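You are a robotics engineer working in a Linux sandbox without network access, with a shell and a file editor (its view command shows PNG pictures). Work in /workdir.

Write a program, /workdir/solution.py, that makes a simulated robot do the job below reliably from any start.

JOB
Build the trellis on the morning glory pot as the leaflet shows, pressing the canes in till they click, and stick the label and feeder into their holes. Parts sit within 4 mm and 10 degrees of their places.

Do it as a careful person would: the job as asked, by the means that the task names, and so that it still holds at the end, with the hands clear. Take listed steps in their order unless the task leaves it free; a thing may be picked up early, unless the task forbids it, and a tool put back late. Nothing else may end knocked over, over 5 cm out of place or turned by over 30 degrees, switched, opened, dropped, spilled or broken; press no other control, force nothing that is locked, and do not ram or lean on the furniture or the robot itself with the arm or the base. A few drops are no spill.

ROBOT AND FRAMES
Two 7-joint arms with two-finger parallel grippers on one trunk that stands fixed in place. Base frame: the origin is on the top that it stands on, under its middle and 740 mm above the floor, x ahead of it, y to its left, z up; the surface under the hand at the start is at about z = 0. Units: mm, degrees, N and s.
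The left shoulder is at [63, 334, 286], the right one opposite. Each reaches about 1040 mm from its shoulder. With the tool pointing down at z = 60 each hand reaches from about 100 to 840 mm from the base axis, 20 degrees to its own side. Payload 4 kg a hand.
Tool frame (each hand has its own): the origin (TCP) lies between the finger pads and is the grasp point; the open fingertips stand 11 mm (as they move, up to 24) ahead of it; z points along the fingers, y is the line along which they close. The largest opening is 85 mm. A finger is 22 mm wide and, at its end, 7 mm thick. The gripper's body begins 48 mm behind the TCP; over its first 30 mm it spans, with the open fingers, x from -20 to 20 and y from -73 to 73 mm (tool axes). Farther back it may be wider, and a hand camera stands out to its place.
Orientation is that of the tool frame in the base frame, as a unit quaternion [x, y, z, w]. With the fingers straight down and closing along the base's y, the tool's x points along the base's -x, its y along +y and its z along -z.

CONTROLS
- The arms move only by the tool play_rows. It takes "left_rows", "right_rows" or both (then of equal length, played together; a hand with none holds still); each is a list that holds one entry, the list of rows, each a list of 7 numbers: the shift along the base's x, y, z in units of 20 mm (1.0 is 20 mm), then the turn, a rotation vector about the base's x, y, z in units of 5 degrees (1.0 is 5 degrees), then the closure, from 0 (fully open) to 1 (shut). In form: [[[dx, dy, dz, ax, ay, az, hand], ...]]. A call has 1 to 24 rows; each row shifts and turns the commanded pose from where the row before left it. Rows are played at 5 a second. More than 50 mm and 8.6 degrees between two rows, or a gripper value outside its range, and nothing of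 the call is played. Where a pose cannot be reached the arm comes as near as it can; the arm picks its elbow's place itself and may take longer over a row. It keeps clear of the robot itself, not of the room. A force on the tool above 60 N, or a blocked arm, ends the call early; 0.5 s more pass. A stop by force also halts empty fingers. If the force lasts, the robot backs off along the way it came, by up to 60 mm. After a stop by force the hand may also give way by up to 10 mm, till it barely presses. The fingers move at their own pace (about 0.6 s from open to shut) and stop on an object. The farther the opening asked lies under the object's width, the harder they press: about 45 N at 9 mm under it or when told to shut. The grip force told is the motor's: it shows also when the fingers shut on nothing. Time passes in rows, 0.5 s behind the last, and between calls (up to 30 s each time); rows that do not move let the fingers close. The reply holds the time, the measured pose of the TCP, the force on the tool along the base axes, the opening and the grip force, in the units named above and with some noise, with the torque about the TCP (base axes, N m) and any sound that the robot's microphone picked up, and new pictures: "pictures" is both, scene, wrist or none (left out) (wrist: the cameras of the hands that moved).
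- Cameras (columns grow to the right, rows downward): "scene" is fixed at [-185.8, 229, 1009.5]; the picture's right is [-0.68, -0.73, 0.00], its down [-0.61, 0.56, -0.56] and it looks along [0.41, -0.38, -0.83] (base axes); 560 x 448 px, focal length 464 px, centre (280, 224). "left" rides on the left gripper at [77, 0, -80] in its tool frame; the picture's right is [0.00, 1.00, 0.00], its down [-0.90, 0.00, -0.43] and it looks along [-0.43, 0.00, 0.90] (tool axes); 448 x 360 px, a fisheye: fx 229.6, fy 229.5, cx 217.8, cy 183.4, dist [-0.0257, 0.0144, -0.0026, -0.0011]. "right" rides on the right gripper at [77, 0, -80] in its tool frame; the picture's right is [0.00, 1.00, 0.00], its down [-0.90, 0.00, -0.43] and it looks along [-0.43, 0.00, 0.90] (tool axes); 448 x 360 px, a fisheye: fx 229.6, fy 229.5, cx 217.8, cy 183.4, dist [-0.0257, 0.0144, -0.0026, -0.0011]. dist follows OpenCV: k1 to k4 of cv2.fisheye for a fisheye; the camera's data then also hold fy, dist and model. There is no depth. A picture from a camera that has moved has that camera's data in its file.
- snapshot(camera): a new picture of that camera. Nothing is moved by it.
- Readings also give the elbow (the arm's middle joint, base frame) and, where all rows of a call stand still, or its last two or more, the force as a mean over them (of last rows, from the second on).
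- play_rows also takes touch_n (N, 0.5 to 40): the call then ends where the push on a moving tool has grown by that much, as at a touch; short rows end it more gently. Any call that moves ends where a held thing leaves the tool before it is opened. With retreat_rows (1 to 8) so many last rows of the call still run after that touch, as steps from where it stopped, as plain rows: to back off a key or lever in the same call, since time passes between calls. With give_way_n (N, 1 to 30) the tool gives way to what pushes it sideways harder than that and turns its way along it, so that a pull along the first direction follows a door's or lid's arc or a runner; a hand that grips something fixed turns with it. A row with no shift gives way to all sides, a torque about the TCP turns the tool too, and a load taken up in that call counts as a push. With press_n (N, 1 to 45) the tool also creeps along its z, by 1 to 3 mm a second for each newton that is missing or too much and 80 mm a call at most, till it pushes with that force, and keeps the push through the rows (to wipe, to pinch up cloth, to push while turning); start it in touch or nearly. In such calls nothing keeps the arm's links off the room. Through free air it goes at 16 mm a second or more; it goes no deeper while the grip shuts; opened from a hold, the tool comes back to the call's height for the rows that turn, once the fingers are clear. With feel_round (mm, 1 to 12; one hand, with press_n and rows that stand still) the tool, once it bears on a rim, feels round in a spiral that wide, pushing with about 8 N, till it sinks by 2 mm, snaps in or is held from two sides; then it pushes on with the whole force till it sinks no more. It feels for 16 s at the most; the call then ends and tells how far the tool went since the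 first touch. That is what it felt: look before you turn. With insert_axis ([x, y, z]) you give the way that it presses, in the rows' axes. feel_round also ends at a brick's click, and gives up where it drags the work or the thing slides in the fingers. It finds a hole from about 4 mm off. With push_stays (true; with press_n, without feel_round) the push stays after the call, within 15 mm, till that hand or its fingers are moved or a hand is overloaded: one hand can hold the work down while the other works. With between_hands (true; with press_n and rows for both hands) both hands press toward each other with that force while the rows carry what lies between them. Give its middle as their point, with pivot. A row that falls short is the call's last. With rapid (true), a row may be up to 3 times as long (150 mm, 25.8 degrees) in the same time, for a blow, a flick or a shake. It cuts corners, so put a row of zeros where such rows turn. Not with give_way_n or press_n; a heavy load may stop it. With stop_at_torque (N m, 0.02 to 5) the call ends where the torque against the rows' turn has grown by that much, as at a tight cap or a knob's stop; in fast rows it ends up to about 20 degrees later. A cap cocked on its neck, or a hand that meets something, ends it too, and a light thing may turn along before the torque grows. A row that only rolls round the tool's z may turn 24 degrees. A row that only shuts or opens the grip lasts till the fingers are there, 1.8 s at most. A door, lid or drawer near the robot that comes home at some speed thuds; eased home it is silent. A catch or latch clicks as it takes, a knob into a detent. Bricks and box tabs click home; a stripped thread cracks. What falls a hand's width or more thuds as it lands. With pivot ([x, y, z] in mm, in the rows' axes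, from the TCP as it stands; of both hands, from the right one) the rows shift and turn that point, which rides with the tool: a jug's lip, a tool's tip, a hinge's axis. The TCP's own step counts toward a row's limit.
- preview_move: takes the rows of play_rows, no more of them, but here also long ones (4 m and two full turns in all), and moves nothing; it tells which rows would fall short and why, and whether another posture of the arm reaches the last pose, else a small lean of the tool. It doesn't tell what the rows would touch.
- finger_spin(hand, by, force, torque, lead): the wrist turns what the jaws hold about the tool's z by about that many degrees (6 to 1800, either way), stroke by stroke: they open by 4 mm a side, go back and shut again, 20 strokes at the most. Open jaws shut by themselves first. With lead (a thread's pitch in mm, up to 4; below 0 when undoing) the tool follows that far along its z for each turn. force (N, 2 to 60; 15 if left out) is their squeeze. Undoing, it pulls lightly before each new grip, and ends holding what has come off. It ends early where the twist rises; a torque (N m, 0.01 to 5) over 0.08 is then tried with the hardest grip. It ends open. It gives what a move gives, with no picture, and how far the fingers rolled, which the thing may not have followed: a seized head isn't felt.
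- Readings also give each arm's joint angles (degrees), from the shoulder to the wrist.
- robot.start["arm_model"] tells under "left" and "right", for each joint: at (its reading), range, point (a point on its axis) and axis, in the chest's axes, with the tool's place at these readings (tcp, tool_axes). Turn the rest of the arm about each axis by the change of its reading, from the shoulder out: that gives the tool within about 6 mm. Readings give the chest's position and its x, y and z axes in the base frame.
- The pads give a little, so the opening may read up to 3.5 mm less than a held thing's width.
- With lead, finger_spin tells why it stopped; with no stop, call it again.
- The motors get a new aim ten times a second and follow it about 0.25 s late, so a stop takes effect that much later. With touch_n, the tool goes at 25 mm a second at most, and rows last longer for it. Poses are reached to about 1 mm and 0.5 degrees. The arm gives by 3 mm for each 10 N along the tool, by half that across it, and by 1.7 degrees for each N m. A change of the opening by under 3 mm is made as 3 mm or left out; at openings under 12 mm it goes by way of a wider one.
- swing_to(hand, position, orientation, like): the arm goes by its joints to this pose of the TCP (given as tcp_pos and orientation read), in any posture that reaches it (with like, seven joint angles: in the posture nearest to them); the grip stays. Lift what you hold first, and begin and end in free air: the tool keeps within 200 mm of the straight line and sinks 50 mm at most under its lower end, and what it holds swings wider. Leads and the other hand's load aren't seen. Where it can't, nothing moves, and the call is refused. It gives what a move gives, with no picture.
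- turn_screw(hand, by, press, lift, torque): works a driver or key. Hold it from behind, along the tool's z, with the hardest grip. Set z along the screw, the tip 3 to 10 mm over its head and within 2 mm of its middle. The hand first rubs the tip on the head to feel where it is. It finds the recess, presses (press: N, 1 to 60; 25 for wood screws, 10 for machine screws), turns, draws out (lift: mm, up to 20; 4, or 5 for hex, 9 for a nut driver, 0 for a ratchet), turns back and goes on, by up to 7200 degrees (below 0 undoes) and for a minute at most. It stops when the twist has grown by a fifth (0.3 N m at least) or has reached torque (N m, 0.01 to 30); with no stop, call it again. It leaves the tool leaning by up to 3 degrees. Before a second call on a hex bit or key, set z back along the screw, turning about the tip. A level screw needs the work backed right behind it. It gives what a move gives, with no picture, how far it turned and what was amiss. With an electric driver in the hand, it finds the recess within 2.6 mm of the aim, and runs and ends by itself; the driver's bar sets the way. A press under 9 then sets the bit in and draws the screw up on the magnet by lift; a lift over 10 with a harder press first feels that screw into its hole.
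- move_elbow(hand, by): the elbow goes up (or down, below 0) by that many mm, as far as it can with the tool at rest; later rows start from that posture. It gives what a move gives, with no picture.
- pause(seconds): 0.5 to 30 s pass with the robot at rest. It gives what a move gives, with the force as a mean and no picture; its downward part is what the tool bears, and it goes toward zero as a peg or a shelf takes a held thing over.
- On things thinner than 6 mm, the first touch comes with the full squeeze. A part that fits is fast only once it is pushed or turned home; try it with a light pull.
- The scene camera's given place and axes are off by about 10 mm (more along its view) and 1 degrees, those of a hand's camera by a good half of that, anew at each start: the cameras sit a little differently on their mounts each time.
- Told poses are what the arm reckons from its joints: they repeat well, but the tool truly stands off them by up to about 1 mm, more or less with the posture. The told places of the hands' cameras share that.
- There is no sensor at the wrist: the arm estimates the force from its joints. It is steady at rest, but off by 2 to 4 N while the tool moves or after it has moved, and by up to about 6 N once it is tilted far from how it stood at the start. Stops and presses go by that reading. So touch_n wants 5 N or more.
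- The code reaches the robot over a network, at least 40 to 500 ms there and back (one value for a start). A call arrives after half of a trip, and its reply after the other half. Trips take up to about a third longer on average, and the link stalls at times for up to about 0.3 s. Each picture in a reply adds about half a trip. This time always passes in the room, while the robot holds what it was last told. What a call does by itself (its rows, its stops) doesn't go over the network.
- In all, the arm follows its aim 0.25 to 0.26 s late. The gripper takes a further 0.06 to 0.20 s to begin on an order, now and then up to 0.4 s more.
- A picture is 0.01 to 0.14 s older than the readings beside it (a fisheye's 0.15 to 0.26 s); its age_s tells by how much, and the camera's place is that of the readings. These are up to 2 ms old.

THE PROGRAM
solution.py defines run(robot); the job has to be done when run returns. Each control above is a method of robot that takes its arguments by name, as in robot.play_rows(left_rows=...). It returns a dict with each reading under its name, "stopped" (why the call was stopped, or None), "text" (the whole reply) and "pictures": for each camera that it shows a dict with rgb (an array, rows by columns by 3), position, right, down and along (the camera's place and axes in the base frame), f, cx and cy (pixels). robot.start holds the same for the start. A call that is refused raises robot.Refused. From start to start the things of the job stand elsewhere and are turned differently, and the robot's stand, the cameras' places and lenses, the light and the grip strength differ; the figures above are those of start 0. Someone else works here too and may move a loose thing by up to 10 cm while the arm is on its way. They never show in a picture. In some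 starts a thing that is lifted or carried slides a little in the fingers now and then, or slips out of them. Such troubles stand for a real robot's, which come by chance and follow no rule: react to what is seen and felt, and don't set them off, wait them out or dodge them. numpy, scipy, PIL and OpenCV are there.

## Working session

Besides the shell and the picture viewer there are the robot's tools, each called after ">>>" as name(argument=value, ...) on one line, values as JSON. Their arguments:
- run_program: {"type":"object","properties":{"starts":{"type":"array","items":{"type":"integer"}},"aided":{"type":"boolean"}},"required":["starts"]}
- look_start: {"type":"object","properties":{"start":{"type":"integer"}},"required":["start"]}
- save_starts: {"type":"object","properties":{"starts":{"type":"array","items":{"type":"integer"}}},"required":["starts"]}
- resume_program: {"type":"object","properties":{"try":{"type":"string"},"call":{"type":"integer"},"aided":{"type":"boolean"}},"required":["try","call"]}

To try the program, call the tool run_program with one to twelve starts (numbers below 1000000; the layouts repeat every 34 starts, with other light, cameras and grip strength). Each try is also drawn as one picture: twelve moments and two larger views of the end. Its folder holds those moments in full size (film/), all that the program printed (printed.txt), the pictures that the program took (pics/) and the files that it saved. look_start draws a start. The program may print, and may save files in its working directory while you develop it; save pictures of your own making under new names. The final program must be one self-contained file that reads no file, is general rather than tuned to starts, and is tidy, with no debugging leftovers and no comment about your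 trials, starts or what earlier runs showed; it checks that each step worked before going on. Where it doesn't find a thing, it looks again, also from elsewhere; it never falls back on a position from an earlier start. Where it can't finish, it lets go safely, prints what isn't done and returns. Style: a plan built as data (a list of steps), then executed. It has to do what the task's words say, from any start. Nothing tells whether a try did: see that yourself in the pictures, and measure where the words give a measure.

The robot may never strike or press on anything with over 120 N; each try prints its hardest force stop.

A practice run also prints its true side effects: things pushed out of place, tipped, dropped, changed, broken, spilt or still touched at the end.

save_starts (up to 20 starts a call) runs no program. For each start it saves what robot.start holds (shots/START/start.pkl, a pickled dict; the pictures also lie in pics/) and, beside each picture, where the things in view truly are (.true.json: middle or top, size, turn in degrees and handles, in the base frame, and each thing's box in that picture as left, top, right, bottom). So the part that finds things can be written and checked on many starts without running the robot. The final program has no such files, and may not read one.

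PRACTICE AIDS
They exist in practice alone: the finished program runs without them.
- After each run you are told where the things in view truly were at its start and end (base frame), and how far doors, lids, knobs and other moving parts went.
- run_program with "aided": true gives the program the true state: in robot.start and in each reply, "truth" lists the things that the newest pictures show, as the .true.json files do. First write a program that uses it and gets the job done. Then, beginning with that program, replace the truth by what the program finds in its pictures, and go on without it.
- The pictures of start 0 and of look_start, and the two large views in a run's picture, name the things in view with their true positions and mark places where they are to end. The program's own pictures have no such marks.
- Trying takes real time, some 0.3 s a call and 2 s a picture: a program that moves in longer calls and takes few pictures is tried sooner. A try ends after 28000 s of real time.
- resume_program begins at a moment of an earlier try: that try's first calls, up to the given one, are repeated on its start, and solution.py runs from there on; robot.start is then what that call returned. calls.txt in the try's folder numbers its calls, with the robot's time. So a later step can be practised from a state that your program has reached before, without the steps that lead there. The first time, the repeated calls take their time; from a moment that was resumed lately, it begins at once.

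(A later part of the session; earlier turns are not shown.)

```bash
cd /workdir; cat src/c_vision.py
```

```text
# ---------------------------------------------------------------- the parts

SOCKET_RING, RIM_TOP, SOIL_TOP = 94.0, 115.0, 100.5
LABEL_HOLE, FEEDER_HOLE = (-42.0, 20.0, SOIL_TOP), (-24.0, -36.0, SOIL_TOP)
CANE_LENGTH, CANE_RADIUS, CANE_SHOULDER, CANE_COLLAR, TIP_RADIUS = 275.0, 5.5, 257.0, 136.0, 3.2
LABEL_STAKE, LABEL_LENGTH, FEEDER_SPIKE, FEEDER_LENGTH, FEEDER_RADIUS = 54.0, 89.0, 40.0, 112.0, 11.0
HOOP_HEIGHT, EYE_RADIUS = 12.0, {"yellow": 6.0, "red": 3.3}
CORNERS = (45, 135, 225, 315)


def corner(angle, height):
    """Where a socket, a cane or a hoop's eye lies, from the pot's or hoop's middle."""
    return SOCKET_RING * direction(angle, 0) + height * Z


# An outline is a list of (colour channel, samples). A sample is a point on an edge, the edge's
# direction there, and the direction toward the side where the channel is brighter.

def arc(centre, radius, count, bright_side, start=0, end=360):
    out = direction(start + (end - start) * (np.arange(count) + 0.5) / count, np.zeros(count)).T
    return np.stack([centre + radius * out, np.cross(Z, out), bright_side * out], 1)


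def line(a, b, count, bright_side):
    points = a + (b - a) * (np.arange(count)[:, None] + 0.5) / count
    return np.stack([points, np.tile(unit(b - a), (count, 1)), np.tile(bright_side, (count, 1))], 1)


def rectangle(centre, half_x, half_y, bright_side):
    return np.vstack([line(centre + s * u - 0.7 * v, centre + s * u + 0.7 * v, 4, bright_side * s * unit(u))
                      for u, v in ((half_x * X, half_y * Y), (half_y * Y, half_x * X)) for s in (1, -1)])


def rod_sides(low, high, radius, count, eye):
    toward, lean = unit(eye * [1, 1, 0]), min(radius / np.hypot(*eye[:2]), 0.9)
    sides = [s * np.sqrt(1 - lean ** 2) * np.cross(Z, toward) + lean * toward for s in (1, -1)]
    return np.vstack([line(radius * s + low * Z, radius * s + high * Z, count, -s) for s in sides])


def rod_end(height, outward, radius, rounding, eye):
    """The silhouette of a rod's rounded end."""
    centre = (height - outward * rounding) * Z
    sight = unit(eye - centre)
    middle = heading(sight) + (180 if sight[2] * outward > 0 else 0)
    edge = arc(centre, radius - rounding, 7, 1, middle - 25, middle + 25)
    normal = unit(np.cross(edge[:, 1], sight))
    normal *= np.sign(normal @ (outward * Z + 0.5 * direction(middle, 0)))[:, None]
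    return np.stack([edge[:, 0] + rounding * normal, edge[:, 1], -normal], 1)


def pot_outline(_eye):
    blue = [arc(RIM_TOP * Z, 77.5, 40, 1)]
    for a in CORNERS:
        blue += [arc(RIM_TOP * Z, 84.7, 8, -1, a + 15, a + 75), arc(corner(a, RIM_TOP), 5.5, 14, 1),
                 arc(corner(a, RIM_TOP), 10.5, 12, -1, a - 120, a + 120)]
    white = [rectangle(LABEL_HOLE, 2, 6.5, 1), rectangle(LABEL_HOLE, 5.5, 10, -1),
             rectangle(FEEDER_HOLE, 4.2, 4.2, 1), rectangle(FEEDER_HOLE, 7.8, 7.8, -1)]
    return [("blue", np.vstack(blue)), ("white", np.vstack(white))]


def hoop_outline(colour):
    edges = []
    for a in CORNERS:
        eye = corner(a, HOOP_HEIGHT)
        edges += [arc(HOOP_HEIGHT * Z, r, 8, side, a + 12, a + 78) for r, side in ((91.2, 1), (96.7, -1))]
        edges += [arc(eye, EYE_RADIUS[colour], 14, 1)] + [arc(eye, 10.6, 6, -1, b - 55, b + 55) for b in (a, a + 180)]
    return lambda _eye: [(colour, np.vstack(edges))]


def cane_outline(eye):
    return [("green", np.vstack([rod_sides(3, 30, CANE_RADIUS, 8, eye), rod_sides(30, 128, CANE_RADIUS, 14, eye),
                                 rod_sides(140, CANE_SHOULDER - 4, CANE_RADIUS, 18, eye),
                                 rod_sides(CANE_SHOULDER + 3, CANE_LENGTH - 2, TIP_RADIUS, 5, eye),
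                                 rod_end(0, -1, CANE_RADIUS, 1.5, eye), rod_end(CANE_LENGTH, 1, TIP_RADIUS, 1.5, eye)]))]


def feeder_outline(eye):
    body = [rod_sides(FEEDER_SPIKE + 6, FEEDER_LENGTH - 6, FEEDER_RADIUS, 14, eye),
            rod_end(FEEDER_LENGTH, 1, FEEDER_RADIUS, 5, eye), rod_end(FEEDER_SPIKE, -1, FEEDER_RADIUS, 5, eye)]
    return [("green", np.vstack(body)), ("white", np.vstack([rod_sides(2, 28, 4, 8, eye), rod_end(0, -1, 4, 1, eye)]))]


def label_outline(eye):
    runs = [((-22, LABEL_LENGTH), (22, LABEL_LENGTH), Z, 12), ((-4, 0), (4, 0), -Z, 4)]
    for s in (1, -1):
        runs += [((25 * s, LABEL_STAKE + 2), (25 * s, LABEL_LENGTH - 2), s * Y, 10),
                 ((9 * s, LABEL_STAKE), (23 * s, LABEL_STAKE), -Z, 5), ((6 * s, 2), (6 * s, LABEL_STAKE - 3), s * Y, 12)]
    edges = []
    for a, b, out, count in runs:
        a, b = np.r_[0.0, a], np.r_[0.0, b]
        face = -1.5 * np.sign(eye[0] * ((eye - a) @ out)) * X
        edges.append(line(a + face, b + face, count, -out))
    return [("white", np.vstack(edges))]


OUTLINES = {"pot": pot_outline, "yellow": hoop_outline("yellow"), "red": hoop_outline("red"),
            "cane": cane_outline, "feeder": feeder_outline, "label": label_outline}


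# ---------------------------------------------------------------- pictures

WOOD = np.float32([170, 135, 95])
CHANNELS = {"blue": lambda r, g, b: b - 0.5 * r,
            "green": lambda r, g, b: 1.5 * (g - 0.6 * r - 0.4 * b),
            "yellow": lambda r, g, b: 0.5 * (r + g) - 0.7 * b,
            "red": lambda r, g, b: r - g,
            "white": lambda r, g, b: 2 * np.minimum(np.minimum(r, g), b) - np.maximum(np.maximum(r, g), b)}


class Camera:
    """A hand camera: how it sits on its mount, and its colour balance."""

    def __init__(self):
        self.mount, self.gain, self.calibrated = np.eye(4), np.ones(3, np.float32), False

    def balance(self, rgb):
        """The picture with the table's wood brought to a standard colour."""
        hue, saturation, value = cv2.split(cv2.cvtColor(rgb, cv2.COLOR_RGB2HSV))
        wood = (hue > 9) & (hue < 23) & (saturation > 70) & (saturation < 160) & (value > 60)
        if wood.mean() > 0.12:
            self.gain = WOOD / np.median(rgb[wood], 0).astype(np.float32)
        return rgb * self.gain


class View:
    """One picture of a fisheye hand camera."""

    def __init__(self, picture, camera):
        self.lens, self.camera, self.rgb = picture, camera, camera.balance(picture["rgb"])
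        axes = np.column_stack([picture["right"], picture["down"], picture["along"]])
        self.told = frame(picture["position"], Rotation.from_matrix(axes).as_matrix())
        self.layers = {}

    @property
    def pose(self):
        return self.told @ self.camera.mount

    def project(self, points):
        lens, p = self.lens, carry(inverse(self.pose), points)
        across = np.hypot(p[..., 0], p[..., 1]) + 1e-9
        angle = np.minimum(np.arctan2(across, p[..., 2]), 1.4)
        scale = angle * np.polyval(np.r_[lens["dist"][::-1], 1], angle ** 2) / across
        return p[..., :2] * scale[..., None] * [lens["f"], lens["fy"]] + [lens["cx"], lens["cy"]]

    def shows(self, pixels):
        height, width = self.rgb.shape[:2]
        u, v = pixels[..., 0], pixels[..., 1]
        return ((u > 4) & (u < width - 5) & (v > 4) & (v < height - 5)
                & (np.hypot(u - self.lens["cx"], v - self.lens["cy"]) < self.lens["f"]))

    def sample(self, name, pixels):
        if name not in self.layers:
            self.layers[name] = cv2.GaussianBlur(CHANNELS[name](*cv2.split(self.rgb)), (0, 0), 0.6)
        return cv2.remap(self.layers[name], pixels.astype(np.float32), None, cv2.INTER_CUBIC,
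                         borderMode=cv2.BORDER_REPLICATE)


# ---------------------------------------------------------------- fitting outlines to pictures

@dataclass
class Guess:
    """A thing's pose, and how far it may be off along and about its own axes."""
    kind: str
    pose: np.ndarray
    doubt: tuple
    hidden_below: float = -np.inf
    support: float = 0.0
    spread: np.ndarray = None


def edges_in_view(view, guess):
    """For each channel: the outline's points in the thing's frame, their pixels and normals."""
    found = []
    for channel, edge in OUTLINES[guess.kind](carry(inverse(guess.pose), view.pose[:3, 3])):
        edge = edge[carry(guess.pose, edge[:, 0])[:, 2] > guess.hidden_below]
        pixels, along, toward = (view.project(carry(guess.pose, edge[:, 0] + 0.1 * d))
                                 for d in (0, edge[:, 1], edge[:, 2]))
        normals = unit(along - pixels)[:, ::-1] * [1, -1]
        normals *= np.sign(((toward - pixels) * normals).sum(1))[:, None]
        seen = view.shows(pixels)
        if seen.any():
            found.append((channel, edge[seen, 0], pixels[seen], normals[seen]))
    return found


def best_shift(view, edges, reach):
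    """The shift in the picture that lays an outline on the strongest edges."""
    shifts = np.mgrid[-reach:reach + 1, -reach:reach + 1].reshape(2, -1).T
    score = -0.3 * np.hypot(*shifts.T)
    for channel, _, pixels, normals in edges:
        bright, dark = (view.sample(channel, (pixels + s * normals)[:, None] + shifts) for s in (1, -1))
        score += np.clip(bright - dark, -25, 25).sum(0)
    return shifts[np.argmax(score)]


def find_edges(view, channel, pixels, normals, reach):
    """How far along its normal each edge really lies, and how clear it is (0 to 1)."""
    steps = np.arange(-reach - 1, reach + 1.01, 0.25)
    profile = view.sample(channel, pixels[:, None] + steps[:, None] * normals[:, None])
    rise, steps = profile[:, 6:] - profile[:, :-6], steps[3:-3]
    peak = np.argmax(rise, 1)
    inner = np.clip(peak, 1, len(steps) - 2)
    a, b, c = (rise[np.arange(len(rise)), inner + k] for k in (-1, 0, 1))
    offset = steps[inner] + 0.25 * np.clip(0.5 * (a - c) / np.minimum(a - 2 * b + c, -1e-6), -1, 1)
    return offset, (peak == inner) * np.clip((b - 6) / 12, 0, 1)


def fit(views, guesses, search=8, calibrate=False, view_doubt=0.4):
    """Moves the guesses, and with calibrate the camera's mount, until outlines and pictures agree."""
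    count = 6 * len(guesses)
    doubt = np.r_[np.concatenate([g.doubt for g in guesses]), np.full(3 * len(views), view_doubt),
                  np.array([6, 6, 8, 1, 1, 1]) * calibrate]
    prior, total = 1 / np.maximum(doubt, 1e-4) ** 2, np.zeros(len(doubt))
    for stage, reach in enumerate((3, 4, 3, 2, 1.5, 1.5)):
        rows, misses, weights, owners = [np.zeros((0, len(doubt)))], [[]], [[]], [[]]
        for (i, view), (j, guess) in itertools.product(enumerate(views), enumerate(guesses)):
            own = slice(count + 3 * i, count + 3 * i + 3)
            pose = frame(total[own]) @ guess.pose
            edges = edges_in_view(view, Guess(guess.kind, pose, (), guess.hidden_below))
            start = best_shift(view, edges, search) if stage == 0 else np.zeros(2)
            for channel, points, pixels, normals in edges:
                offset, weight = find_edges(view, channel, pixels + start, normals, reach)
                world = carry(pose, points)
                slope = np.stack([((view.project(world + 0.05 * d) - pixels) * normals).sum(1) * 20
                                  for d in (X, Y, Z)], 1)
                row = np.zeros((len(points), len(doubt)))
                row[:, own] = slope
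                for place, where, sign in ((slice(6 * j, 6 * j + 6), pose, 1), (slice(-6, None), view.pose, -1)):
                    local = slope @ where[:3, :3]
                    row[:, place] = sign * np.hstack([local, np.radians(np.cross(carry(inverse(where), world), local))])
                rows.append(row)
                misses.append(offset + normals @ start)
                weights.append(weight)
                owners.append(np.full(len(points), j))
        rows, misses, weights, owners = np.vstack(rows), *map(np.concatenate, (misses, weights, owners))
        step = np.zeros(len(doubt))
        for scale in (20, 8, 4, 2, 1, 1) if stage == 0 else (1.5, 1, 0.6, 0.5):
            weight = 2 * weights / (1 + ((misses - rows @ step) / scale) ** 2)
            normal = (rows.T * weight) @ rows + np.diag(prior)
            step = np.linalg.solve(normal, (rows.T * weight) @ misses - prior * total)
        total += step
        for j, guess in enumerate(guesses):
            guess.pose = guess.pose @ nudge(step[6 * j:6 * j + 6])
        if calibrate:
            views[0].camera.mount = views[0].camera.mount @ nudge(step[-6:])
    agree = (weights > 0.3) & (np.abs(misses - rows @ step) < 1.1)
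    spread = np.sqrt(np.diag(np.linalg.inv(normal)))
    for j, guess in enumerate(guesses):
        guess.support = agree[owners == j].sum() / max((owners == j).sum(), 20)
        guess.spread = spread[6 * j:6 * j + 6]
    return guesses
```

```bash
cd /workdir; cat src/e_hand.py src/f_cell.py
```

```text
# ---------------------------------------------------------------- driving one hand

FULL_OPENING = 85.0


class Hand:
    """One arm with its gripper and camera."""

    def __init__(self, robot, name, readings):
        self.robot, self.name, self.readings, self.camera = robot, name, readings, Camera()
        chest = frame(readings["chest position"], np.array(readings["chest axes"]).T)
        self.arm = Arm(readings["arm_model"][name], chest)
        self.aim, self.closure = self.pose, float(np.clip(1 - self.width / FULL_OPENING, 0, 1))
        self.load, self.grasp = None, None

    @property
    def pose(self):
        axes = Rotation.from_quat(self.readings[self.name + "_orientation"]).as_matrix()
        return frame(self.readings[self.name + "_tcp_pos"], axes)

    @property
    def joints(self):
        return np.array(self.readings[self.name + "_joint angles"], float)

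    @property
    def width(self):
        return self.readings[self.name + "_grip_width"]

    @property
    def force(self):
        return np.array(self.readings[self.name + "_contact_force"], float)

    def call(self, control, **arguments):
        try:
            reply = getattr(self.robot, control)(**arguments)
        except self.robot.Refused as refusal:
            raise Trouble(f"{control} was refused: {refusal}") from refusal
        self.readings.update({key: value for key, value in reply.items() if key != "pictures"})
        return reply

    def play(self, steps, **feel):
        """Plays steps (mm and degrees). Only calls that feel their way may be stopped."""
        rows = [[*map(float, step / [20, 20, 20, 5, 5, 5]), self.closure] for step in steps]
        reply = self.call("play_rows", **{self.name + "_rows": [rows]}, **feel)
        for step in steps:
            self.aim = frame(self.aim[:3, 3] + step[:3], nudge(step)[:3, :3] @ self.aim[:3, :3])
        if reply["stopped"] or "press_n" in feel:
            self.aim = self.pose
        if reply["stopped"] and not feel:
            raise Trouble(f"the {self.name} hand was stopped: {reply['stopped']}")
        return reply

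    def line(self, goal, pace=25.0, **feel):
        """Moves straight to a pose, by about pace mm a row."""
        way = step_between(self.aim, goal)
        count = int(max(np.linalg.norm(way[:3]) / pace, np.linalg.norm(way[3:]) / 5)) + 1
        for done in range(0, count, 24):
            reply = self.play([way / count] * min(24, count - done), **feel)
            if reply["stopped"]:
                break
        return reply

    def swing(self, postures):
        """Turns the joints through the postures, in stages short enough to stay on that path."""
        start = self.joints
        for goal in postures:
            count = int((np.abs(goal - start) * JOINT_WEIGHT).max() // 30) + 1
            for q in np.linspace(start, goal, count + 1)[1:]:
                pose = self.arm.chain(q[None])[0][0]
                reply = self.call("swing_to", hand=self.name, position=pose[:3, 3].tolist(), like=q.tolist(),
                                  orientation=Rotation.from_matrix(pose[:3, :3]).as_quat().tolist())
                self.aim = self.pose if reply["stopped"] else pose
                if reply["stopped"]:
                    raise Trouble(f"the {self.name} arm was stopped: {reply['stopped']}")
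            start = goal

    def open_to(self, width):
        self.closure = float(np.clip(1 - width / FULL_OPENING, 0, 1))
        return self.play([np.zeros(6)])

    def rest(self, seconds=0.5):
        return self.call("pause", seconds=seconds)

    def look(self):
        self.rest()
        return View(self.call("snapshot", camera=self.name)["pictures"][self.name], self.camera)


# ---------------------------------------------------------------- the work place

CAMERA_IN_TOOL = frame((77, 0, -80), Rotation.from_matrix(
    np.column_stack([Y, (-0.9026, 0, -0.4306), (-0.4306, 0, 0.9026)])).as_matrix())
CANES = ("cane 1", "cane 2", "cane 3", "cane 4")


def kind_of(name):
    return name.split()[0]


def viewpoint(target, distance, azimuth, elevation, upside_down):
    """The tool pose from which the camera sees the target a little above its fingers."""
    sight = -direction(azimuth, elevation)
    right = direction(azimuth + (90 if upside_down else -90), 0)
    camera = frame(target - distance * sight, np.column_stack([right, np.cross(sight, right), sight]))
    return camera @ turn(X, -9) @ inverse(CAMERA_IN_TOOL)


def body_balls(kind):
    """Balls (x, y, z, radius) that cover a part, in its own frame."""
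    if kind in EYE_RADIUS:
        return np.array([(*corner(a, 6), 13) for a in range(0, 360, 15)])
    if kind == "label":
        return np.array([(0, 0, z, 8) for z in (6, 20, 34, 48)] + [(0, y, 72, 18) for y in (-12, 12)], float)
    if kind == "feeder":
        return np.array([(0, 0, z, 6) for z in (5, 17, 29)] + [(0, 0, z, 13) for z in (50, 67, 84, 101)], float)
    return np.array([(0, 0, z, 9) for z in np.linspace(7, CANE_LENGTH - 7, 16)])


def blocks_of(kind, pose):
    """Upright obstacles that cover a thing."""
    if kind == "pot":
        return ([block(pose, RIM_TOP, radius=85), block(pose @ shift(19), 185, radius=40),
                 block(pose @ shift(30), 212, radius=27)]
                + [block(pose @ frame(corner(a, 0)), RIM_TOP, radius=11) for a in CORNERS])
    if kind == "leaflet":
        return [block(pose @ shift(near / 2), top, ((200 - near) / 2, 215))
                for near, top in ((0, 30), (15, 70), (35, 130), (65, 200), (100, 275))]
    if kind in EYE_RADIUS:
        return [block(pose, carry(pose, body_balls(kind)[:, :3])[:, 2].max() + 6, radius=104)]
    if kind == "label" and pose[2, 2] > 0.9:
        return [block(pose, pose[2, 3] + LABEL_LENGTH, (0, 24), 2), block(pose, min(pose[2, 3] + 30, 36), (22, 28))]
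    length, radius = {"cane": (CANE_LENGTH, 6), "feeder": (FEEDER_LENGTH, 12), "label": (LABEL_LENGTH, 25)}[kind]
    foot, head = carry(pose, [0 * Z, length * Z])
    top = max(foot[2], head[2]) + min(radius, 12) * np.hypot(*pose[:2, 2])
    return [block(frame((foot + head) / 2) @ turn(Z, heading(head - foot)), top,
                  (np.hypot(*(head - foot)[:2]) / 2, 0), radius)]


class Cell:
    """Both hands and what is known of the things round them."""

    def __init__(self, robot):
        readings = {key: value for key, value in robot.start.items() if key != "pictures"}
        self.robot, self.things, self.walls = robot, {}, (np.inf, -np.inf)
        self.hands = [Hand(robot, name, readings) for name in ("left", "right")]
        self.parked = {}

    def other(self, hand):
        return self.hands[hand is self.hands[0]]

    def hand_balls(self, hand, opening=None):
        balls = gripper_balls(hand.width if opening is None else opening)
        if hand.load is None or opening is not None:
            return balls
        load = body_balls(kind_of(hand.load))
        return np.vstack([balls, np.column_stack([carry(inverse(hand.grasp), load[:, :3]), load[:, 3]])])

    def space(self, hand, opening=None, ignore=(), alone=False):
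        """What the hand must avoid: as it is with its load, or else empty at the given opening."""
        held = [h.load for h in self.hands]
        blocks = [block(np.eye(4), 1200, radius=45), block(np.eye(4), 80, (90, 30), 5)]
        for name, pose in self.things.items():
            if name not in ignore and name not in held:
                blocks += blocks_of(kind_of(name), pose)
        other = self.other(hand)
        blocks.append(block(frame(other.arm.shoulder), 350, radius=70))
        centres, radii = other.arm.balls(other.joints[None], self.hand_balls(other))
        return Space(hand.arm, self.hand_balls(hand, opening), blocks, self.walls,
                     None if alone else (centres[0], radii))

    def travel(self, hand, ranked, ignore=()):
        """Swings to the first posture of the best ranked way that it finds a path to."""
        space = self.space(hand, ignore=ignore)
        for _, which, posture in ranked[:3] + ranked[3::max(1, len(ranked) // 4)]:
            path = space.route(hand.joints, posture)
            if path is not None:
                self.parked[hand.name] = False
                if np.abs(posture - hand.joints).max() > 0.5:
                    hand.swing(path)
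                return which
        raise Trouble(f"the {hand.name} hand has no free way")

    def park(self, hand):
        """Takes the hand up and to its own side, away from the work."""
        if self.parked.get(hand.name):
            return
        side = np.sign(hand.arm.shoulder[1])
        options = [(0.25 * abs(azimuth - 60), [frame(hand.arm.shoulder * [1, 1, 0] + 330 * direction(side * azimuth, 0) + 480 * Z)
                                               @ turn(Z, yaw) @ turn(Y, 180)])
                   for azimuth in range(-15, 76, 15) for yaw in range(0, 360, 45)]
        self.travel(hand, self.space(hand).rank(options, hand.joints, 20))
        self.parked[hand.name] = True

    def view_options(self, hand, target, distances, elevations, must_see=(), ignore=(), prefer=None):
        """Viewpoints with a free line of sight; the first distance and elevation are liked best."""
        space, options = self.space(hand, ignore=ignore), []
        steps = np.r_[np.arange(14.0, 60, 5), np.arange(60.0, 300, 15)][:, None, None]
        for distance, elevation, azimuth in itertools.product(distances, elevations, range(0, 360, 15)):
            eye = target + distance * direction(azimuth, elevation)
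            cost = 0.1 * abs(distance - distances[0]) + 0.4 * abs(elevation - elevations[0])
            cost += prefer(direction(azimuth, elevation)) if prefer else 0
            if len(must_see):
                rays = (must_see + np.minimum(steps, distance) * unit(eye - must_see)).transpose(1, 0, 2)
                gap = np.minimum(space.gaps(rays).min(1), ball_gap(rays, np.zeros(len(steps)), *space.other_arm))
                cost += np.where(gap < 1, np.r_[500, np.full(len(gap) - 1, 25)], 0).sum()
            if cost < 300:
                options += [(cost + 3 * flip, [viewpoint(target, distance, azimuth, elevation, flip)]) for flip in (0, 1)]
        return options

    def look_at(self, hand, target, distances, elevations, **wishes):
        options = self.view_options(hand, target, distances, elevations, **wishes)
        self.travel(hand, self.space(hand).rank(options, hand.joints, 18) if options else [])
        return hand.look()

    def look_round(self, hand, target, distances, elevations, count, apart=60, **wishes):
        """Pictures of the target from directions that differ."""
        views = []

        def sameness(way):
            return sum(1.5 * max(0, apart - angle_between(way, view.pose[:3, 3] - target)) for view in views)

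        for _ in range(count):
            views.append(self.look_at(hand, target, distances, elevations, prefer=sameness, **wishes))
        return views
```

```bash
cd /workdir; cat dev/logwrap.py dev/e3.py; cat runs/006_start5/printed.txt | cut -c1-260 | tail -80
```

```text
import pickle, time
np.set_printoptions(precision=2,suppress=True,linewidth=220)
class Logged:
    def __init__(s,r): s.r=r; s.start=r.start; s.Refused=r.Refused; s.n=0; s.log=[]; s.truth=r.start.get('truth'); s.verbose=True
    def __getattr__(s,name):
        def f(**kw):
            try: r=getattr(s.r,name)(**kw)
            except s.r.Refused as e:
                print('   REFUSED',name,str(e)[:300]); raise
            s.n+=1
            if r.get('truth'): s.truth=r['truth']
            if name=='snapshot':
                s.log.append((s.n,kw['camera'],r['pictures'][kw['camera']],r.get('truth'))); return r
            h=kw.get('hand') or ('left' if 'left_rows' in kw else 'right' if 'right_rows' in kw else None)
            ex=[l for l in r['text'].split('\n') if l and not l.startswith(('left_','right_','chest','time','hardest','stops so','pictures')) and 'allow a turn' not in l]
            if h and (s.verbose or ex):
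                o={k:v for k,v in kw.items() if k not in('hand','left_rows','right_rows','position','orientation','like')}
                d=' dq %.1f'%np.abs(np.array(kw['like'])-r[h+'_joint angles']).max() if 'like' in kw else ''
                print(f"   #{s.n} t{r['time']} {name[:5]} {h[0]} {o or ''} p{r[h+'_tcp_pos']} F{r[h+'_contact_force']} w{r[h+'_grip_width']}/{r[h+'_finger_force']}{d}",ex or '')
            elif ex: print('   #',s.n,name,ex)
            return r
        return f
    def save(s): pickle.dump(s.log,open('log.pkl','wb'))
def lying(c,yaw):
    return shift(*c)@turn(Z,yaw)@frame(axes=np.column_stack([Z,-X,-Y]))@shift(z=-137.5)
def from_truth(cell,st):
    import json
    T=st; t=lambda n:[a for a in T if a['name']==n]; th=cell.things
    a=t('morning glory pot')[0]; th['pot']=shift(*a['centre'][:2])@turn(Z,a['yaw']+90); cell.walls=(a['centre'][0]+340,a['centre'][1]-560)
    for n in('yellow','red'): a=t(n+' hoop')[0]; th[n]=shift(*a['centre'][:2])@turn(Z,a['yaw'])
    a=t('plant label')[0]; th['label']=shift(*a['centre'][:2],6)@turn(Z,a['yaw']+90)
    a=t('plant feeder')[0]; th['feeder']=shift(*a['centre'][:2],6)@turn(Z,a['yaw']+90)
    a=t('trellis leaflet')[0]; th['leaflet']=shift(*a['centre'][:2])@turn(Z,a['yaw']+90)
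    C=sorted(t('green cane'),key=lambda a:a['centre'][0])
    for n,a in zip(CANES,C): th[n]=lying(a['centre'],C[1]['yaw'])
def six(p): return step_between(np.eye(4),p)
def run(robot):
    robot=Logged(robot); cell=Cell(robot); from_truth(cell,robot.start['truth']); L,R=cell.hands; th=cell.things
    try:
        for h in (R,L):
            cell.park(cell.other(h))
            V=cell.look_round(h,carry(th['pot'],110*Z),(220,260,310),(60,75,45,35),4,apart=50)
            g,=fit(V,[Guess('pot',th['pot'],(20,20,.3,0,0,10))],14,True); th['pot']=g.pose
            print('CAL',h.name,six(h.camera.mount),six(g.pose),g.support)
        h=L; o=R
        for name,sock in (('cane 4',315),('cane 3',45)):
            G=[turn(Z,0)@shift(z=198)@turn(Y,-90-b)@turn(Z,f)@shift(z=-17) for b in (0,) for f in (0,180)]
            pick=[(0,[raised(th[name]@g,110),th[name]@g,raised(th[name]@g,130)]) for g in G]
            h.open_to(28)
            k=cell.travel(h,cell.space(h,28,CANES).rank(pick,h.joints)); grasp=G[k]
            v=h.look(); g,=fit([v],[Guess('cane',th[name],(.3,10,10,3,.1,0))]); th[name]=g.pose; print('CANE',six(g.pose),g.support,g.spread)
            h.line(raised(g.pose@grasp,20)); h.line(g.pose@grasp,8); h.rest(); 
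            h.open_to(0); h.load=name; h.grasp=inverse(g.pose)@h.pose
            h.line(raised(h.aim,130)); h.look()
            seat=th['pot']@frame(corner(sock,RIM_TOP))
            opts=[(0,[raised(p,50),p,raised(p,-35),raised(p,-35)@shift(z=-70)]) for p in (seat@turn(Z,a)@h.grasp for a in range(0,360,10))]
            k=cell.travel(h,cell.space(h,28).rank(opts,h.joints)); h.line(raised(opts[k][1][1],8))
            tgt=seat[:3,3]+25*Z
            V=cell.look_round(o,tgt,(170,210,260),(30,45,20),2,apart=60,must_see=np.array([seat[:3,3]+6*Z,tgt+30*Z]))
            V.append(h.look())
            exp=h.pose@inverse(h.grasp)
            for vs in (V[:1],V[1:2],V[:2]):
                p,c=fit(vs,[Guess('pot',th['pot'],(10,10,1,0,0,5)),Guess('cane',exp,(10,3,10,1,5,0))])
                print('HOVER',six(p.pose),p.support,'cane',c.pose[:3,3],c.pose[:3,2],c.support,'exp',exp[:3,3],exp[:3,2],'rel',c.pose[:3,3]-carry(p.pose,corner(sock,RIM_TOP)))
            want=frame(carry(p.pose,corner(sock,RIM_TOP))+4*Z,Rotation.align_vectors([Z],[c.pose[:3,2]])[0].as_matrix()@c.pose[:3,:3])
            h.line(want@inverse(c.pose)@h.pose,10)
            o.look()
            for i in range(14):
                r=h.line(raised(h.aim,-3.5),2); h.rest(); print('      Fmean',h.force,h.pose[:3,3],h.readings[h.name+'_wrist_torque'])
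                if i%4==3: o.look()
                if h.force[2]>40: break
            o.look()
            h.line(raised(h.aim,4)); h.open_to(28); h.load=None
            th[name]=frame(carry(p.pose,corner(sock,80)))
            h.line(h.aim@shift(z=-70))
            v=o.look(); p,c=fit([v],[Guess('pot',th['pot'],(10,10,1,0,0,5)),Guess('cane',th[name],(.5,.5,10,2,2,0),RIM_TOP+2)]); print('SEAT',six(p.pose),six(c.pose),c.support)
            cell.park(o)
    finally:
        robot.save()
      Fmean [2.6 2.2 3.5] [459.2  12.4 310.1] [-0.57, 0.21, 0.05]
   #72 t142.5 play_ l  p[459.3, 12.3, 306.5] F[2.8, 2.2, 3.7] w10.3/46.2 
      Fmean [2.9 2.2 3.7] [459.4  12.3 306.9] [-0.64, 0.25, 0.06]
   #74 t144.7 play_ l  p[459.1, 12.3, 302.8] F[3.7, 2.7, 3.4] w10.3/45.7 
      Fmean [3.7 2.7 3.5] [459.1  12.3 303. ] [-0.53, 0.21, 0.08]
   #76 t146.9 play_ l  p[459.1, 12.4, 299.3] F[3.8, 2.6, 3.7] w10.3/45.7 
      Fmean [3.8 2.6 3.8] [459.2  12.4 299.5] [-0.57, 0.22, 0.11]
   #80 t150.6 play_ l  p[459.1, 12.5, 295.7] F[3.5, 1.9, 4.4] w10.3/46.4 
      Fmean [3.5 1.9 4.4] [459.1  12.5 295.8] [-0.51, 0.34, 0.19]
   #82 t152.8 play_ l  p[459.1, 12.3, 292.1] F[2.9, 2.6, 4.4] w10.3/46.2 
      Fmean [2.7 2.3 4.3] [459.2  12.3 292.4] [-0.59, 0.33, 0.08]
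   #84 t155.1 play_ l  p[459.1, 12.4, 288.5] F[2.0, 1.7, 3.8] w10.3/45.9 
      Fmean [2.1 1.8 3.8] [459.1  12.3 288.5] [-0.53, 0.22, 0.05]
   #86 t157.3 play_ l  p[459.2, 12.3, 284.9] F[1.8, 1.8, 3.8] w10.3/45.3 
      Fmean [1.9 1.8 3.9] [459.2  12.3 285.3] [-0.54, 0.23, 0.03]
   #90 t161.0 play_ l  p[459.3, 12.4, 281.7] F[3.2, 2.0, 5.0] w10.3/45.5 
      Fmean [3.1 2.  5.2] [459.3  12.4 281.7] [-0.56, 0.24, 0.13]
   #92 t163.2 play_ l  p[459.1, 12.5, 281.5] F[2.4, 1.8, 12.2] w10.3/45.5 
      Fmean [ 2.5  1.9 12.3] [459.2  12.6 281.5] [-0.52, 0.26, 0.12]
   #94 t165.4 play_ l  p[458.9, 12.5, 280.4] F[1.5, 2.0, 16.9] w10.3/45.8 ['heard: snap']
      Fmean [ 1.3  2.  16.6] [458.9  12.5 280.4] [-0.5, 0.37, 0.06]
   #96 t167.7 play_ l  p[459.3, 12.2, 280.3] F[0.2, 1.8, 24.7] w10.3/46.1 
      Fmean [ 1.2  1.7 23.8] [459.   12.5 280.3] [-0.47, 0.39, 0.08]
   #100 t171.3 play_ l  p[458.9, 12.7, 280.2] F[1.3, 1.1, 29.3] w10.3/45.9 
      Fmean [ 1.3  1.1 29.4] [458.9  12.7 280.2] [-0.4, 0.36, 0.1]
   #102 t173.6 play_ l  p[459.3, 12.8, 279.6] F[0.6, 0.9, 36.3] w10.8/45.6 
      Fmean [ 0.6  0.8 36.4] [459.3  12.9 279.6] [-0.16, 0.18, 0.1]
   #106 t177.0 play_ l  p[459.3, 12.9, 279.6] F[0.2, 1.2, 28.4] w10.8/45.7 
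   #107 t178.7 play_ l  p[459.1, 12.9, 279.5] F[2.7, 1.7, 3.6] w27.9/0.0 
   #108 t180.0 play_ l  p[405.5, -32.4, 267.9] F[2.4, 3.0, 3.2] w27.9/0.0 
SEAT [404.18  89.64   1.12   0.     0.     0.1 ] [470.6   22.98  80.58  -3.79   1.23   0.  ] 0.8809523809523809
   #111 t184.8 swing r  p[583.3, -112.8, 209.7] F[-2.0, 1.5, -2.8] w85.1/0.0 dq 2.1 
   #112 t187.4 swing r  p[633.6, -215.0, 187.9] F[-1.4, 0.5, -0.7] w85.1/0.1 dq 1.9 
   #113 t190.1 swing r  p[588.8, -300.7, 206.9] F[-0.9, 0.1, 0.8] w85.1/0.1 dq 1.5 
   #114 t192.9 swing r  p[524.2, -376.0, 337.9] F[0.9, -0.3, -0.5] w85.1/0.0 dq 1.2 
   #115 t195.7 swing r  p[389.7, -330.3, 479.7] F[1.5, -0.5, -0.9] w85.1/0.1 dq 6.0 
   #116 t196.6 play_ l  p[405.2, -31.9, 267.6] F[2.3, 2.9, 3.3] w27.9/0.0 
   #117 t198.8 swing l  p[412.4, 160.3, 290.2] F[1.7, 0.9, 3.9] w27.9/0.1 dq 0.3 
   #118 t200.4 swing l  p[424.8, 231.7, 302.5] F[1.2, -0.8, 0.7] w27.9/0.2 dq 0.3 
   #119 t202.0 swing l  p[422.2, 289.9, 326.7] F[0.7, -1.9, 1.2] w27.9/0.1 dq 0.2 
   #120 t204.2 swing l  p[377.6, 300.1, 205.3] F[1.6, 1.2, 3.9] w27.9/0.0 dq 0.3 
   #121 t206.3 swing l  p[326.7, 273.9, 143.5] F[1.1, 1.5, 3.5] w27.9/0.0 dq 1.3 
CANE [301.87 472.78  16.76  74.63 -65.69  74.6 ] 0.9038461538461539 [0.28 0.5  0.47 0.09 0.1  0.  ]
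   #124 t209.2 play_ l  p[326.7, 276.2, 53.6] F[2.4, 0.8, 2.2] w27.9/0.0 
   #125 t210.4 play_ l  p[327.1, 276.3, 33.4] F[1.4, 1.0, 5.1] w27.9/0.1 
   #127 t212.8 play_ l  p[327.1, 276.3, 33.5] F[1.4, 1.1, 5.0] w10.3/45.7 
   #128 t214.7 play_ l  p[327.5, 276.4, 164.5] F[-0.2, 1.5, 1.0] w10.3/46.4 
   #131 t219.1 swing l  p[476.6, 360.0, 292.1] F[0.4, 0.2, -0.3] w10.3/46.3 dq 1.2 
   REFUSED swing_to it found no way there; nothing moved
Traceback (most recent call last):
  File "solution.py", line 603, in call
    reply = getattr(self.robot, control)(**arguments)
  File "solution.py", line 801, in f
    try: r=getattr(s.r,name)(**kw)
           ~~~~~~~~~~~~~~~~~^^^^^^
Refused: it found no way there; nothing moved

The above exception was the direct cause of the following exception:

Traceback (most recent call last):
  File "solution.py", line 851, in run
    k=cell.travel(h,cell.space(h,28).rank(opts,h.joints)); h.line(raised(opts[k][1][1],8))
  File "solution.py", line 747, in travel
    hand.swing(path)
    ~~~~~~~~~~^^^^^^
  File "solution.py", line 638, in swing
    reply = self.call("swing_to", hand=self.name, position=pose[:3, 3].tolist(), like=q.tolist(),
  File "solution.py", line 605, in call
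    raise Trouble(f"{control} was refused: {refusal}") from refusal
<run_path>.Trouble: swing_to was refused: it found no way there; nothing moved
```

```bash
cd /workdir; cat runs/006_start5/printed.txt | cut -c1-260 | head -75; ls runs/006_start5 runs/006_start5/pics; cat runs/006_start5/calls.txt | tail -5 | cut -c1-400
```

```text
   #1 t2.1 swing l  p[343.8, 518.7, 406.4] F[1.2, 0.5, 2.5] w85.1/0.1 dq 3.6 
   #2 t4.3 swing l  p[224.7, 615.6, 480.0] F[1.1, 0.5, 0.1] w85.1/0.1 dq 2.3 
   #3 t7.2 swing r  p[388.5, 85.9, 240.4] F[-1.0, 0.2, 0.6] w85.1/0.1 dq 3.4 
   #6 t13.4 swing r  p[393.0, 85.7, 279.5] F[0.5, 1.7, 0.8] w85.1/0.0 dq 1.5 
   #7 t17.4 swing r  p[406.9, 85.3, 258.7] F[-0.9, 2.4, 1.9] w85.1/0.0 dq 0.8 
   #8 t21.3 swing r  p[420.7, 85.7, 240.4] F[1.1, 1.2, 0.1] w85.1/0.1 dq 1.5 
   #11 t25.9 swing r  p[402.3, 51.7, 299.3] F[-2.4, 2.5, -1.6] w85.1/0.0 dq 1.1 
   #12 t28.1 swing r  p[405.0, 19.6, 221.9] F[-0.4, 1.5, -2.5] w85.1/0.1 dq 0.5 
   #15 t32.1 swing r  p[426.0, 73.2, 300.5] F[-1.7, 1.9, -2.4] w85.1/0.0 dq 0.4 
   #16 t36.7 swing r  p[326.2, 212.0, 202.8] F[-0.6, -0.3, 0.9] w85.1/0.1 dq 2.2 
   #17 t39.6 swing r  p[379.9, 133.1, 232.5] F[-2.0, 1.3, 0.5] w85.1/0.1 dq 2.3 
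CAL right [-4.56  6.33 -8.94 -0.42 -0.21  0.43] [404.79  88.53   0.01  -0.     0.    -0.18] 0.9166666666666666
   #20 t43.5 swing r  p[449.0, -95.0, 407.7] F[-0.8, 1.5, -0.3] w85.1/0.0 dq 0.7 
   #21 t45.8 swing r  p[389.7, -331.0, 479.9] F[0.2, 0.3, -0.9] w85.1/0.1 dq 5.0 
   #22 t49.0 swing l  p[441.0, 382.0, 402.6] F[0.5, 1.2, 1.3] w85.1/0.0 dq 2.3 
   #23 t51.3 swing l  p[390.4, 80.4, 240.2] F[1.4, 1.6, 1.5] w85.1/0.0 dq 2.7 
   #26 t57.6 swing l  p[415.5, 41.1, 277.7] F[0.7, 2.8, 1.6] w85.1/0.1 dq 0.3 
   #27 t60.9 swing l  p[420.4, 84.7, 241.1] F[1.9, 0.0, 1.5] w85.1/0.1 dq 1.9 
   #30 t66.3 swing l  p[403.0, 107.4, 296.7] F[-0.3, 0.9, 1.5] w85.1/0.1 dq 0.3 
   #31 t68.2 swing l  p[404.5, 138.6, 231.9] F[-0.7, 1.2, 2.6] w85.1/0.1 dq 2.9 
   #34 t72.8 swing l  p[395.4, 81.2, 358.8] F[0.4, 2.7, 2.7] w85.1/0.0 dq 2.5 
   #35 t75.7 swing l  p[396.3, 55.3, 286.0] F[0.8, 0.6, 2.7] w85.1/0.1 dq 3.6 
   #36 t78.7 swing l  p[404.3, 18.1, 221.4] F[1.1, -0.3, 1.8] w85.1/0.1 dq 3.5 
CAL left [ 2.68 -0.6  -5.78  0.24  0.43  0.14] [405.49  91.28  -0.01   0.     0.    -0.13] 0.915625
   #39 t81.5 play_ l  p[404.5, 18.3, 221.4] F[1.1, -0.3, 2.0] w27.9/0.1 
   #40 t87.0 swing l  p[533.0, -9.3, 356.0] F[-0.3, 1.9, 1.2] w27.9/0.1 dq 0.4 
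   #41 t88.9 swing l  p[490.6, 148.2, 231.8] F[1.1, 0.9, 3.0] w27.9/0.0 dq 0.3 
   #42 t91.0 swing l  p[369.2, 280.3, 143.9] F[1.3, 0.7, 2.9] w27.9/0.0 dq 0.7 
CANE [344.78 478.46  16.93  74.67 -65.67  74.65] 1.0 [0.3  0.48 0.75 0.09 0.1  0.  ]
   #45 t94.0 play_ l  p[369.6, 281.9, 54.2] F[0.7, 1.3, 1.3] w27.9/0.0 
   #46 t95.3 play_ l  p[370.2, 282.3, 33.4] F[0.9, 0.1, 3.1] w27.9/0.1 
   #48 t97.7 play_ l  p[370.3, 282.0, 33.7] F[1.0, 0.1, 3.1] w10.3/45.9 
   #49 t99.7 play_ l  p[370.1, 282.5, 164.1] F[0.4, 0.0, -0.4] w10.3/46.4 
   #52 t105.6 swing l  p[340.7, 239.2, 331.4] F[0.6, 1.3, 1.9] w10.3/45.8 dq 1.7 
   #53 t110.6 swing l  p[458.4, 14.0, 362.5] F[1.7, 2.4, 3.4] w10.3/45.9 dq 1.0 
   #54 t111.6 play_ l  p[458.8, 14.0, 321.3] F[2.1, 0.8, 3.5] w10.3/45.7 
   #55 t115.6 swing r  p[477.1, -179.7, 366.2] F[-1.8, -0.3, -0.3] w85.1/0.0 dq 2.3 
   #56 t119.3 swing r  p[528.7, -74.8, 264.7] F[-0.4, 4.0, -0.9] w85.1/0.0 dq 0.2 
   #59 t125.2 swing r  p[638.0, -179.6, 145.4] F[-0.3, 0.5, -2.4] w85.1/0.1 dq 1.4 
   #60 t128.8 swing r  p[628.1, -32.0, 221.4] F[-1.9, 0.9, -1.6] w85.1/0.2 dq 3.6 
   #61 t132.2 swing r  p[620.9, -141.7, 220.7] F[-2.3, 1.8, -3.3] w85.1/0.0 dq 2.9 
   #62 t134.0 swing r  p[440.0, -93.1, 151.1] F[-0.3, 0.8, -3.1] w85.1/0.0 dq 3.8 
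HOVER [405.1   88.34   0.32   0.     0.    -0.16] 0.7625 cane [470.65  25.48 126.41] [-0.01 -0.    1.  ] 0.4367816091954023 exp [472.    24.77 123.02] [-0. -0.  1.] rel [-0.74  3.79 11.1 ]
HOVER [404.23  90.02   0.93   0.     0.    -0.13] 0.8458333333333333 cane [473.76  33.26 121.73] [0.01 0.02 1.  ] 0.8301886792452831 exp [472.    24.77 123.02] [-0. -0.  1.] rel [3.21 9.85 5.8 ]
HOVER [404.39  89.49   0.57   0.     0.    -0.15] 0.7979166666666667 cane [471.02  24.96 127.04] [-0. -0.  1.] 0.47794117647058826 exp [472.    24.77 123.02] [-0. -0.  1.] rel [ 0.33  2.11 11.46]
   #67 t137.8 play_ l  p[458.9, 13.0, 313.7] F[2.6, 1.7, 3.4] w10.3/46.1 
   #70 t140.2 play_ l  p[459.2, 12.4, 310.2] F[2.7, 2.3, 3.6] w10.3/45.7 
      Fmean [2.6 2.2 3.5] [459.2  12.4 310.1] [-0.57, 0.21, 0.05]
   #72 t142.5 play_ l  p[459.3, 12.3, 306.5] F[2.8, 2.2, 3.7] w10.3/46.2 
      Fmean [2.9 2.2 3.7] [459.4  12.3 306.9] [-0.64, 0.25, 0.06]
   #74 t144.7 play_ l  p[459.1, 12.3, 302.8] F[3.7, 2.7, 3.4] w10.3/45.7 
      Fmean [3.7 2.7 3.5] [459.1  12.3 303. ] [-0.53, 0.21, 0.08]
   #76 t146.9 play_ l  p[459.1, 12.4, 299.3] F[3.8, 2.6, 3.7] w10.3/45.7 
      Fmean [3.8 2.6 3.8] [459.2  12.4 299.5] [-0.57, 0.22, 0.11]
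   #80 t150.6 play_ l  p[459.1, 12.5, 295.7] F[3.5, 1.9, 4.4] w10.3/46.4 
      Fmean [3.5 1.9 4.4] [459.1  12.5 295.8] [-0.51, 0.34, 0.19]
   #82 t152.8 play_ l  p[459.1, 12.3, 292.1] F[2.9, 2.6, 4.4] w10.3/46.2 
      Fmean [2.7 2.3 4.3] [459.2  12.3 292.4] [-0.59, 0.33, 0.08]
   #84 t155.1 play_ l  p[459.1, 12.4, 288.5] F[2.0, 1.7, 3.8] w10.3/45.9 
      Fmean [2.1 1.8 3.8] [459.1  12.3 288.5] [-0.53, 0.22, 0.05]
   #86 t157.3 play_ l  p[459.2, 12.3, 284.9] F[1.8, 1.8, 3.8] w10.3/45.3 
      Fmean [1.9 1.8 3.9] [459.2  12.3 285.3] [-0.54, 0.23, 0.03]
   #90 t161.0 play_ l  p[459.3, 12.4, 281.7] F[3.2, 2.0, 5.0] w10.3/45.5 
      Fmean [3.1 2.  5.2] [459.3  12.4 281.7] [-0.56, 0.24, 0.13]
   #92 t163.2 play_ l  p[459.1, 12.5, 281.5] F[2.4, 1.8, 12.2] w10.3/45.5 
      Fmean [ 2.5  1.9 12.3] [459.2  12.6 281.5] [-0.52, 0.26, 0.12]
   #94 t165.4 play_ l  p[458.9, 12.5, 280.4] F[1.5, 2.0, 16.9] w10.3/45.8 ['heard: snap']
      Fmean [ 1.3  2.  16.6] [458.9  12.5 280.4] [-0.5, 0.37, 0.06]
   #96 t167.7 play_ l  p[459.3, 12.2, 280.3] F[0.2, 1.8, 24.7] w10.3/46.1 
      Fmean [ 1.2  1.7 23.8] [459.   12.5 280.3] [-0.47, 0.39, 0.08]
   #100 t171.3 play_ l  p[458.9, 12.7, 280.2] F[1.3, 1.1, 29.3] w10.3/45.9 
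      Fmean [ 1.3  1.1 29.4] [458.9  12.7 280.2] [-0.4, 0.36, 0.1]
   #102 t173.6 play_ l  p[459.3, 12.8, 279.6] F[0.6, 0.9, 36.3] w10.8/45.6 
      Fmean [ 0.6  0.8 36.4] [459.3  12.9 279.6] [-0.16, 0.18, 0.1]
   #106 t177.0 play_ l  p[459.3, 12.9, 279.6] F[0.2, 1.2, 28.4] w10.8/45.7 
runs/006_start5:
calls.txt
film
film.png
log.pkl
pics
printed.txt
solution.py

runs/006_start5/pics:
000_left.json
000_left.png
000_right.json
000_right.png
000_scene.json
000_scene.png
006_right.json
006_right.png
013_right.json
013_right.png
018_right.json
018_right.png
024_right.json
024_right.png
032_left.json
032_left.png
037_left.json
037_left.png
042_left.json
042_left.png
049_left.json
049_left.png
057_left.json
057_left.png
065_left.json
065_left.png
075_right.json
075_right.png
082_right.json
082_right.png
085_left.json
085_left.png
088_right.json
088_right.png
099_right.json
099_right.png
110_right.json
110_right.png
122_right.json
122_right.png
128_right.json
128_right.png
134_right.json
134_right.png
149_left.json
149_left.png
157_left.json
157_left.png
127 212.8 s play_rows
128 214.7 s play_rows
129 215.9 s pause
130 216.0 s snapshot
131 219.1 s swing_to
```

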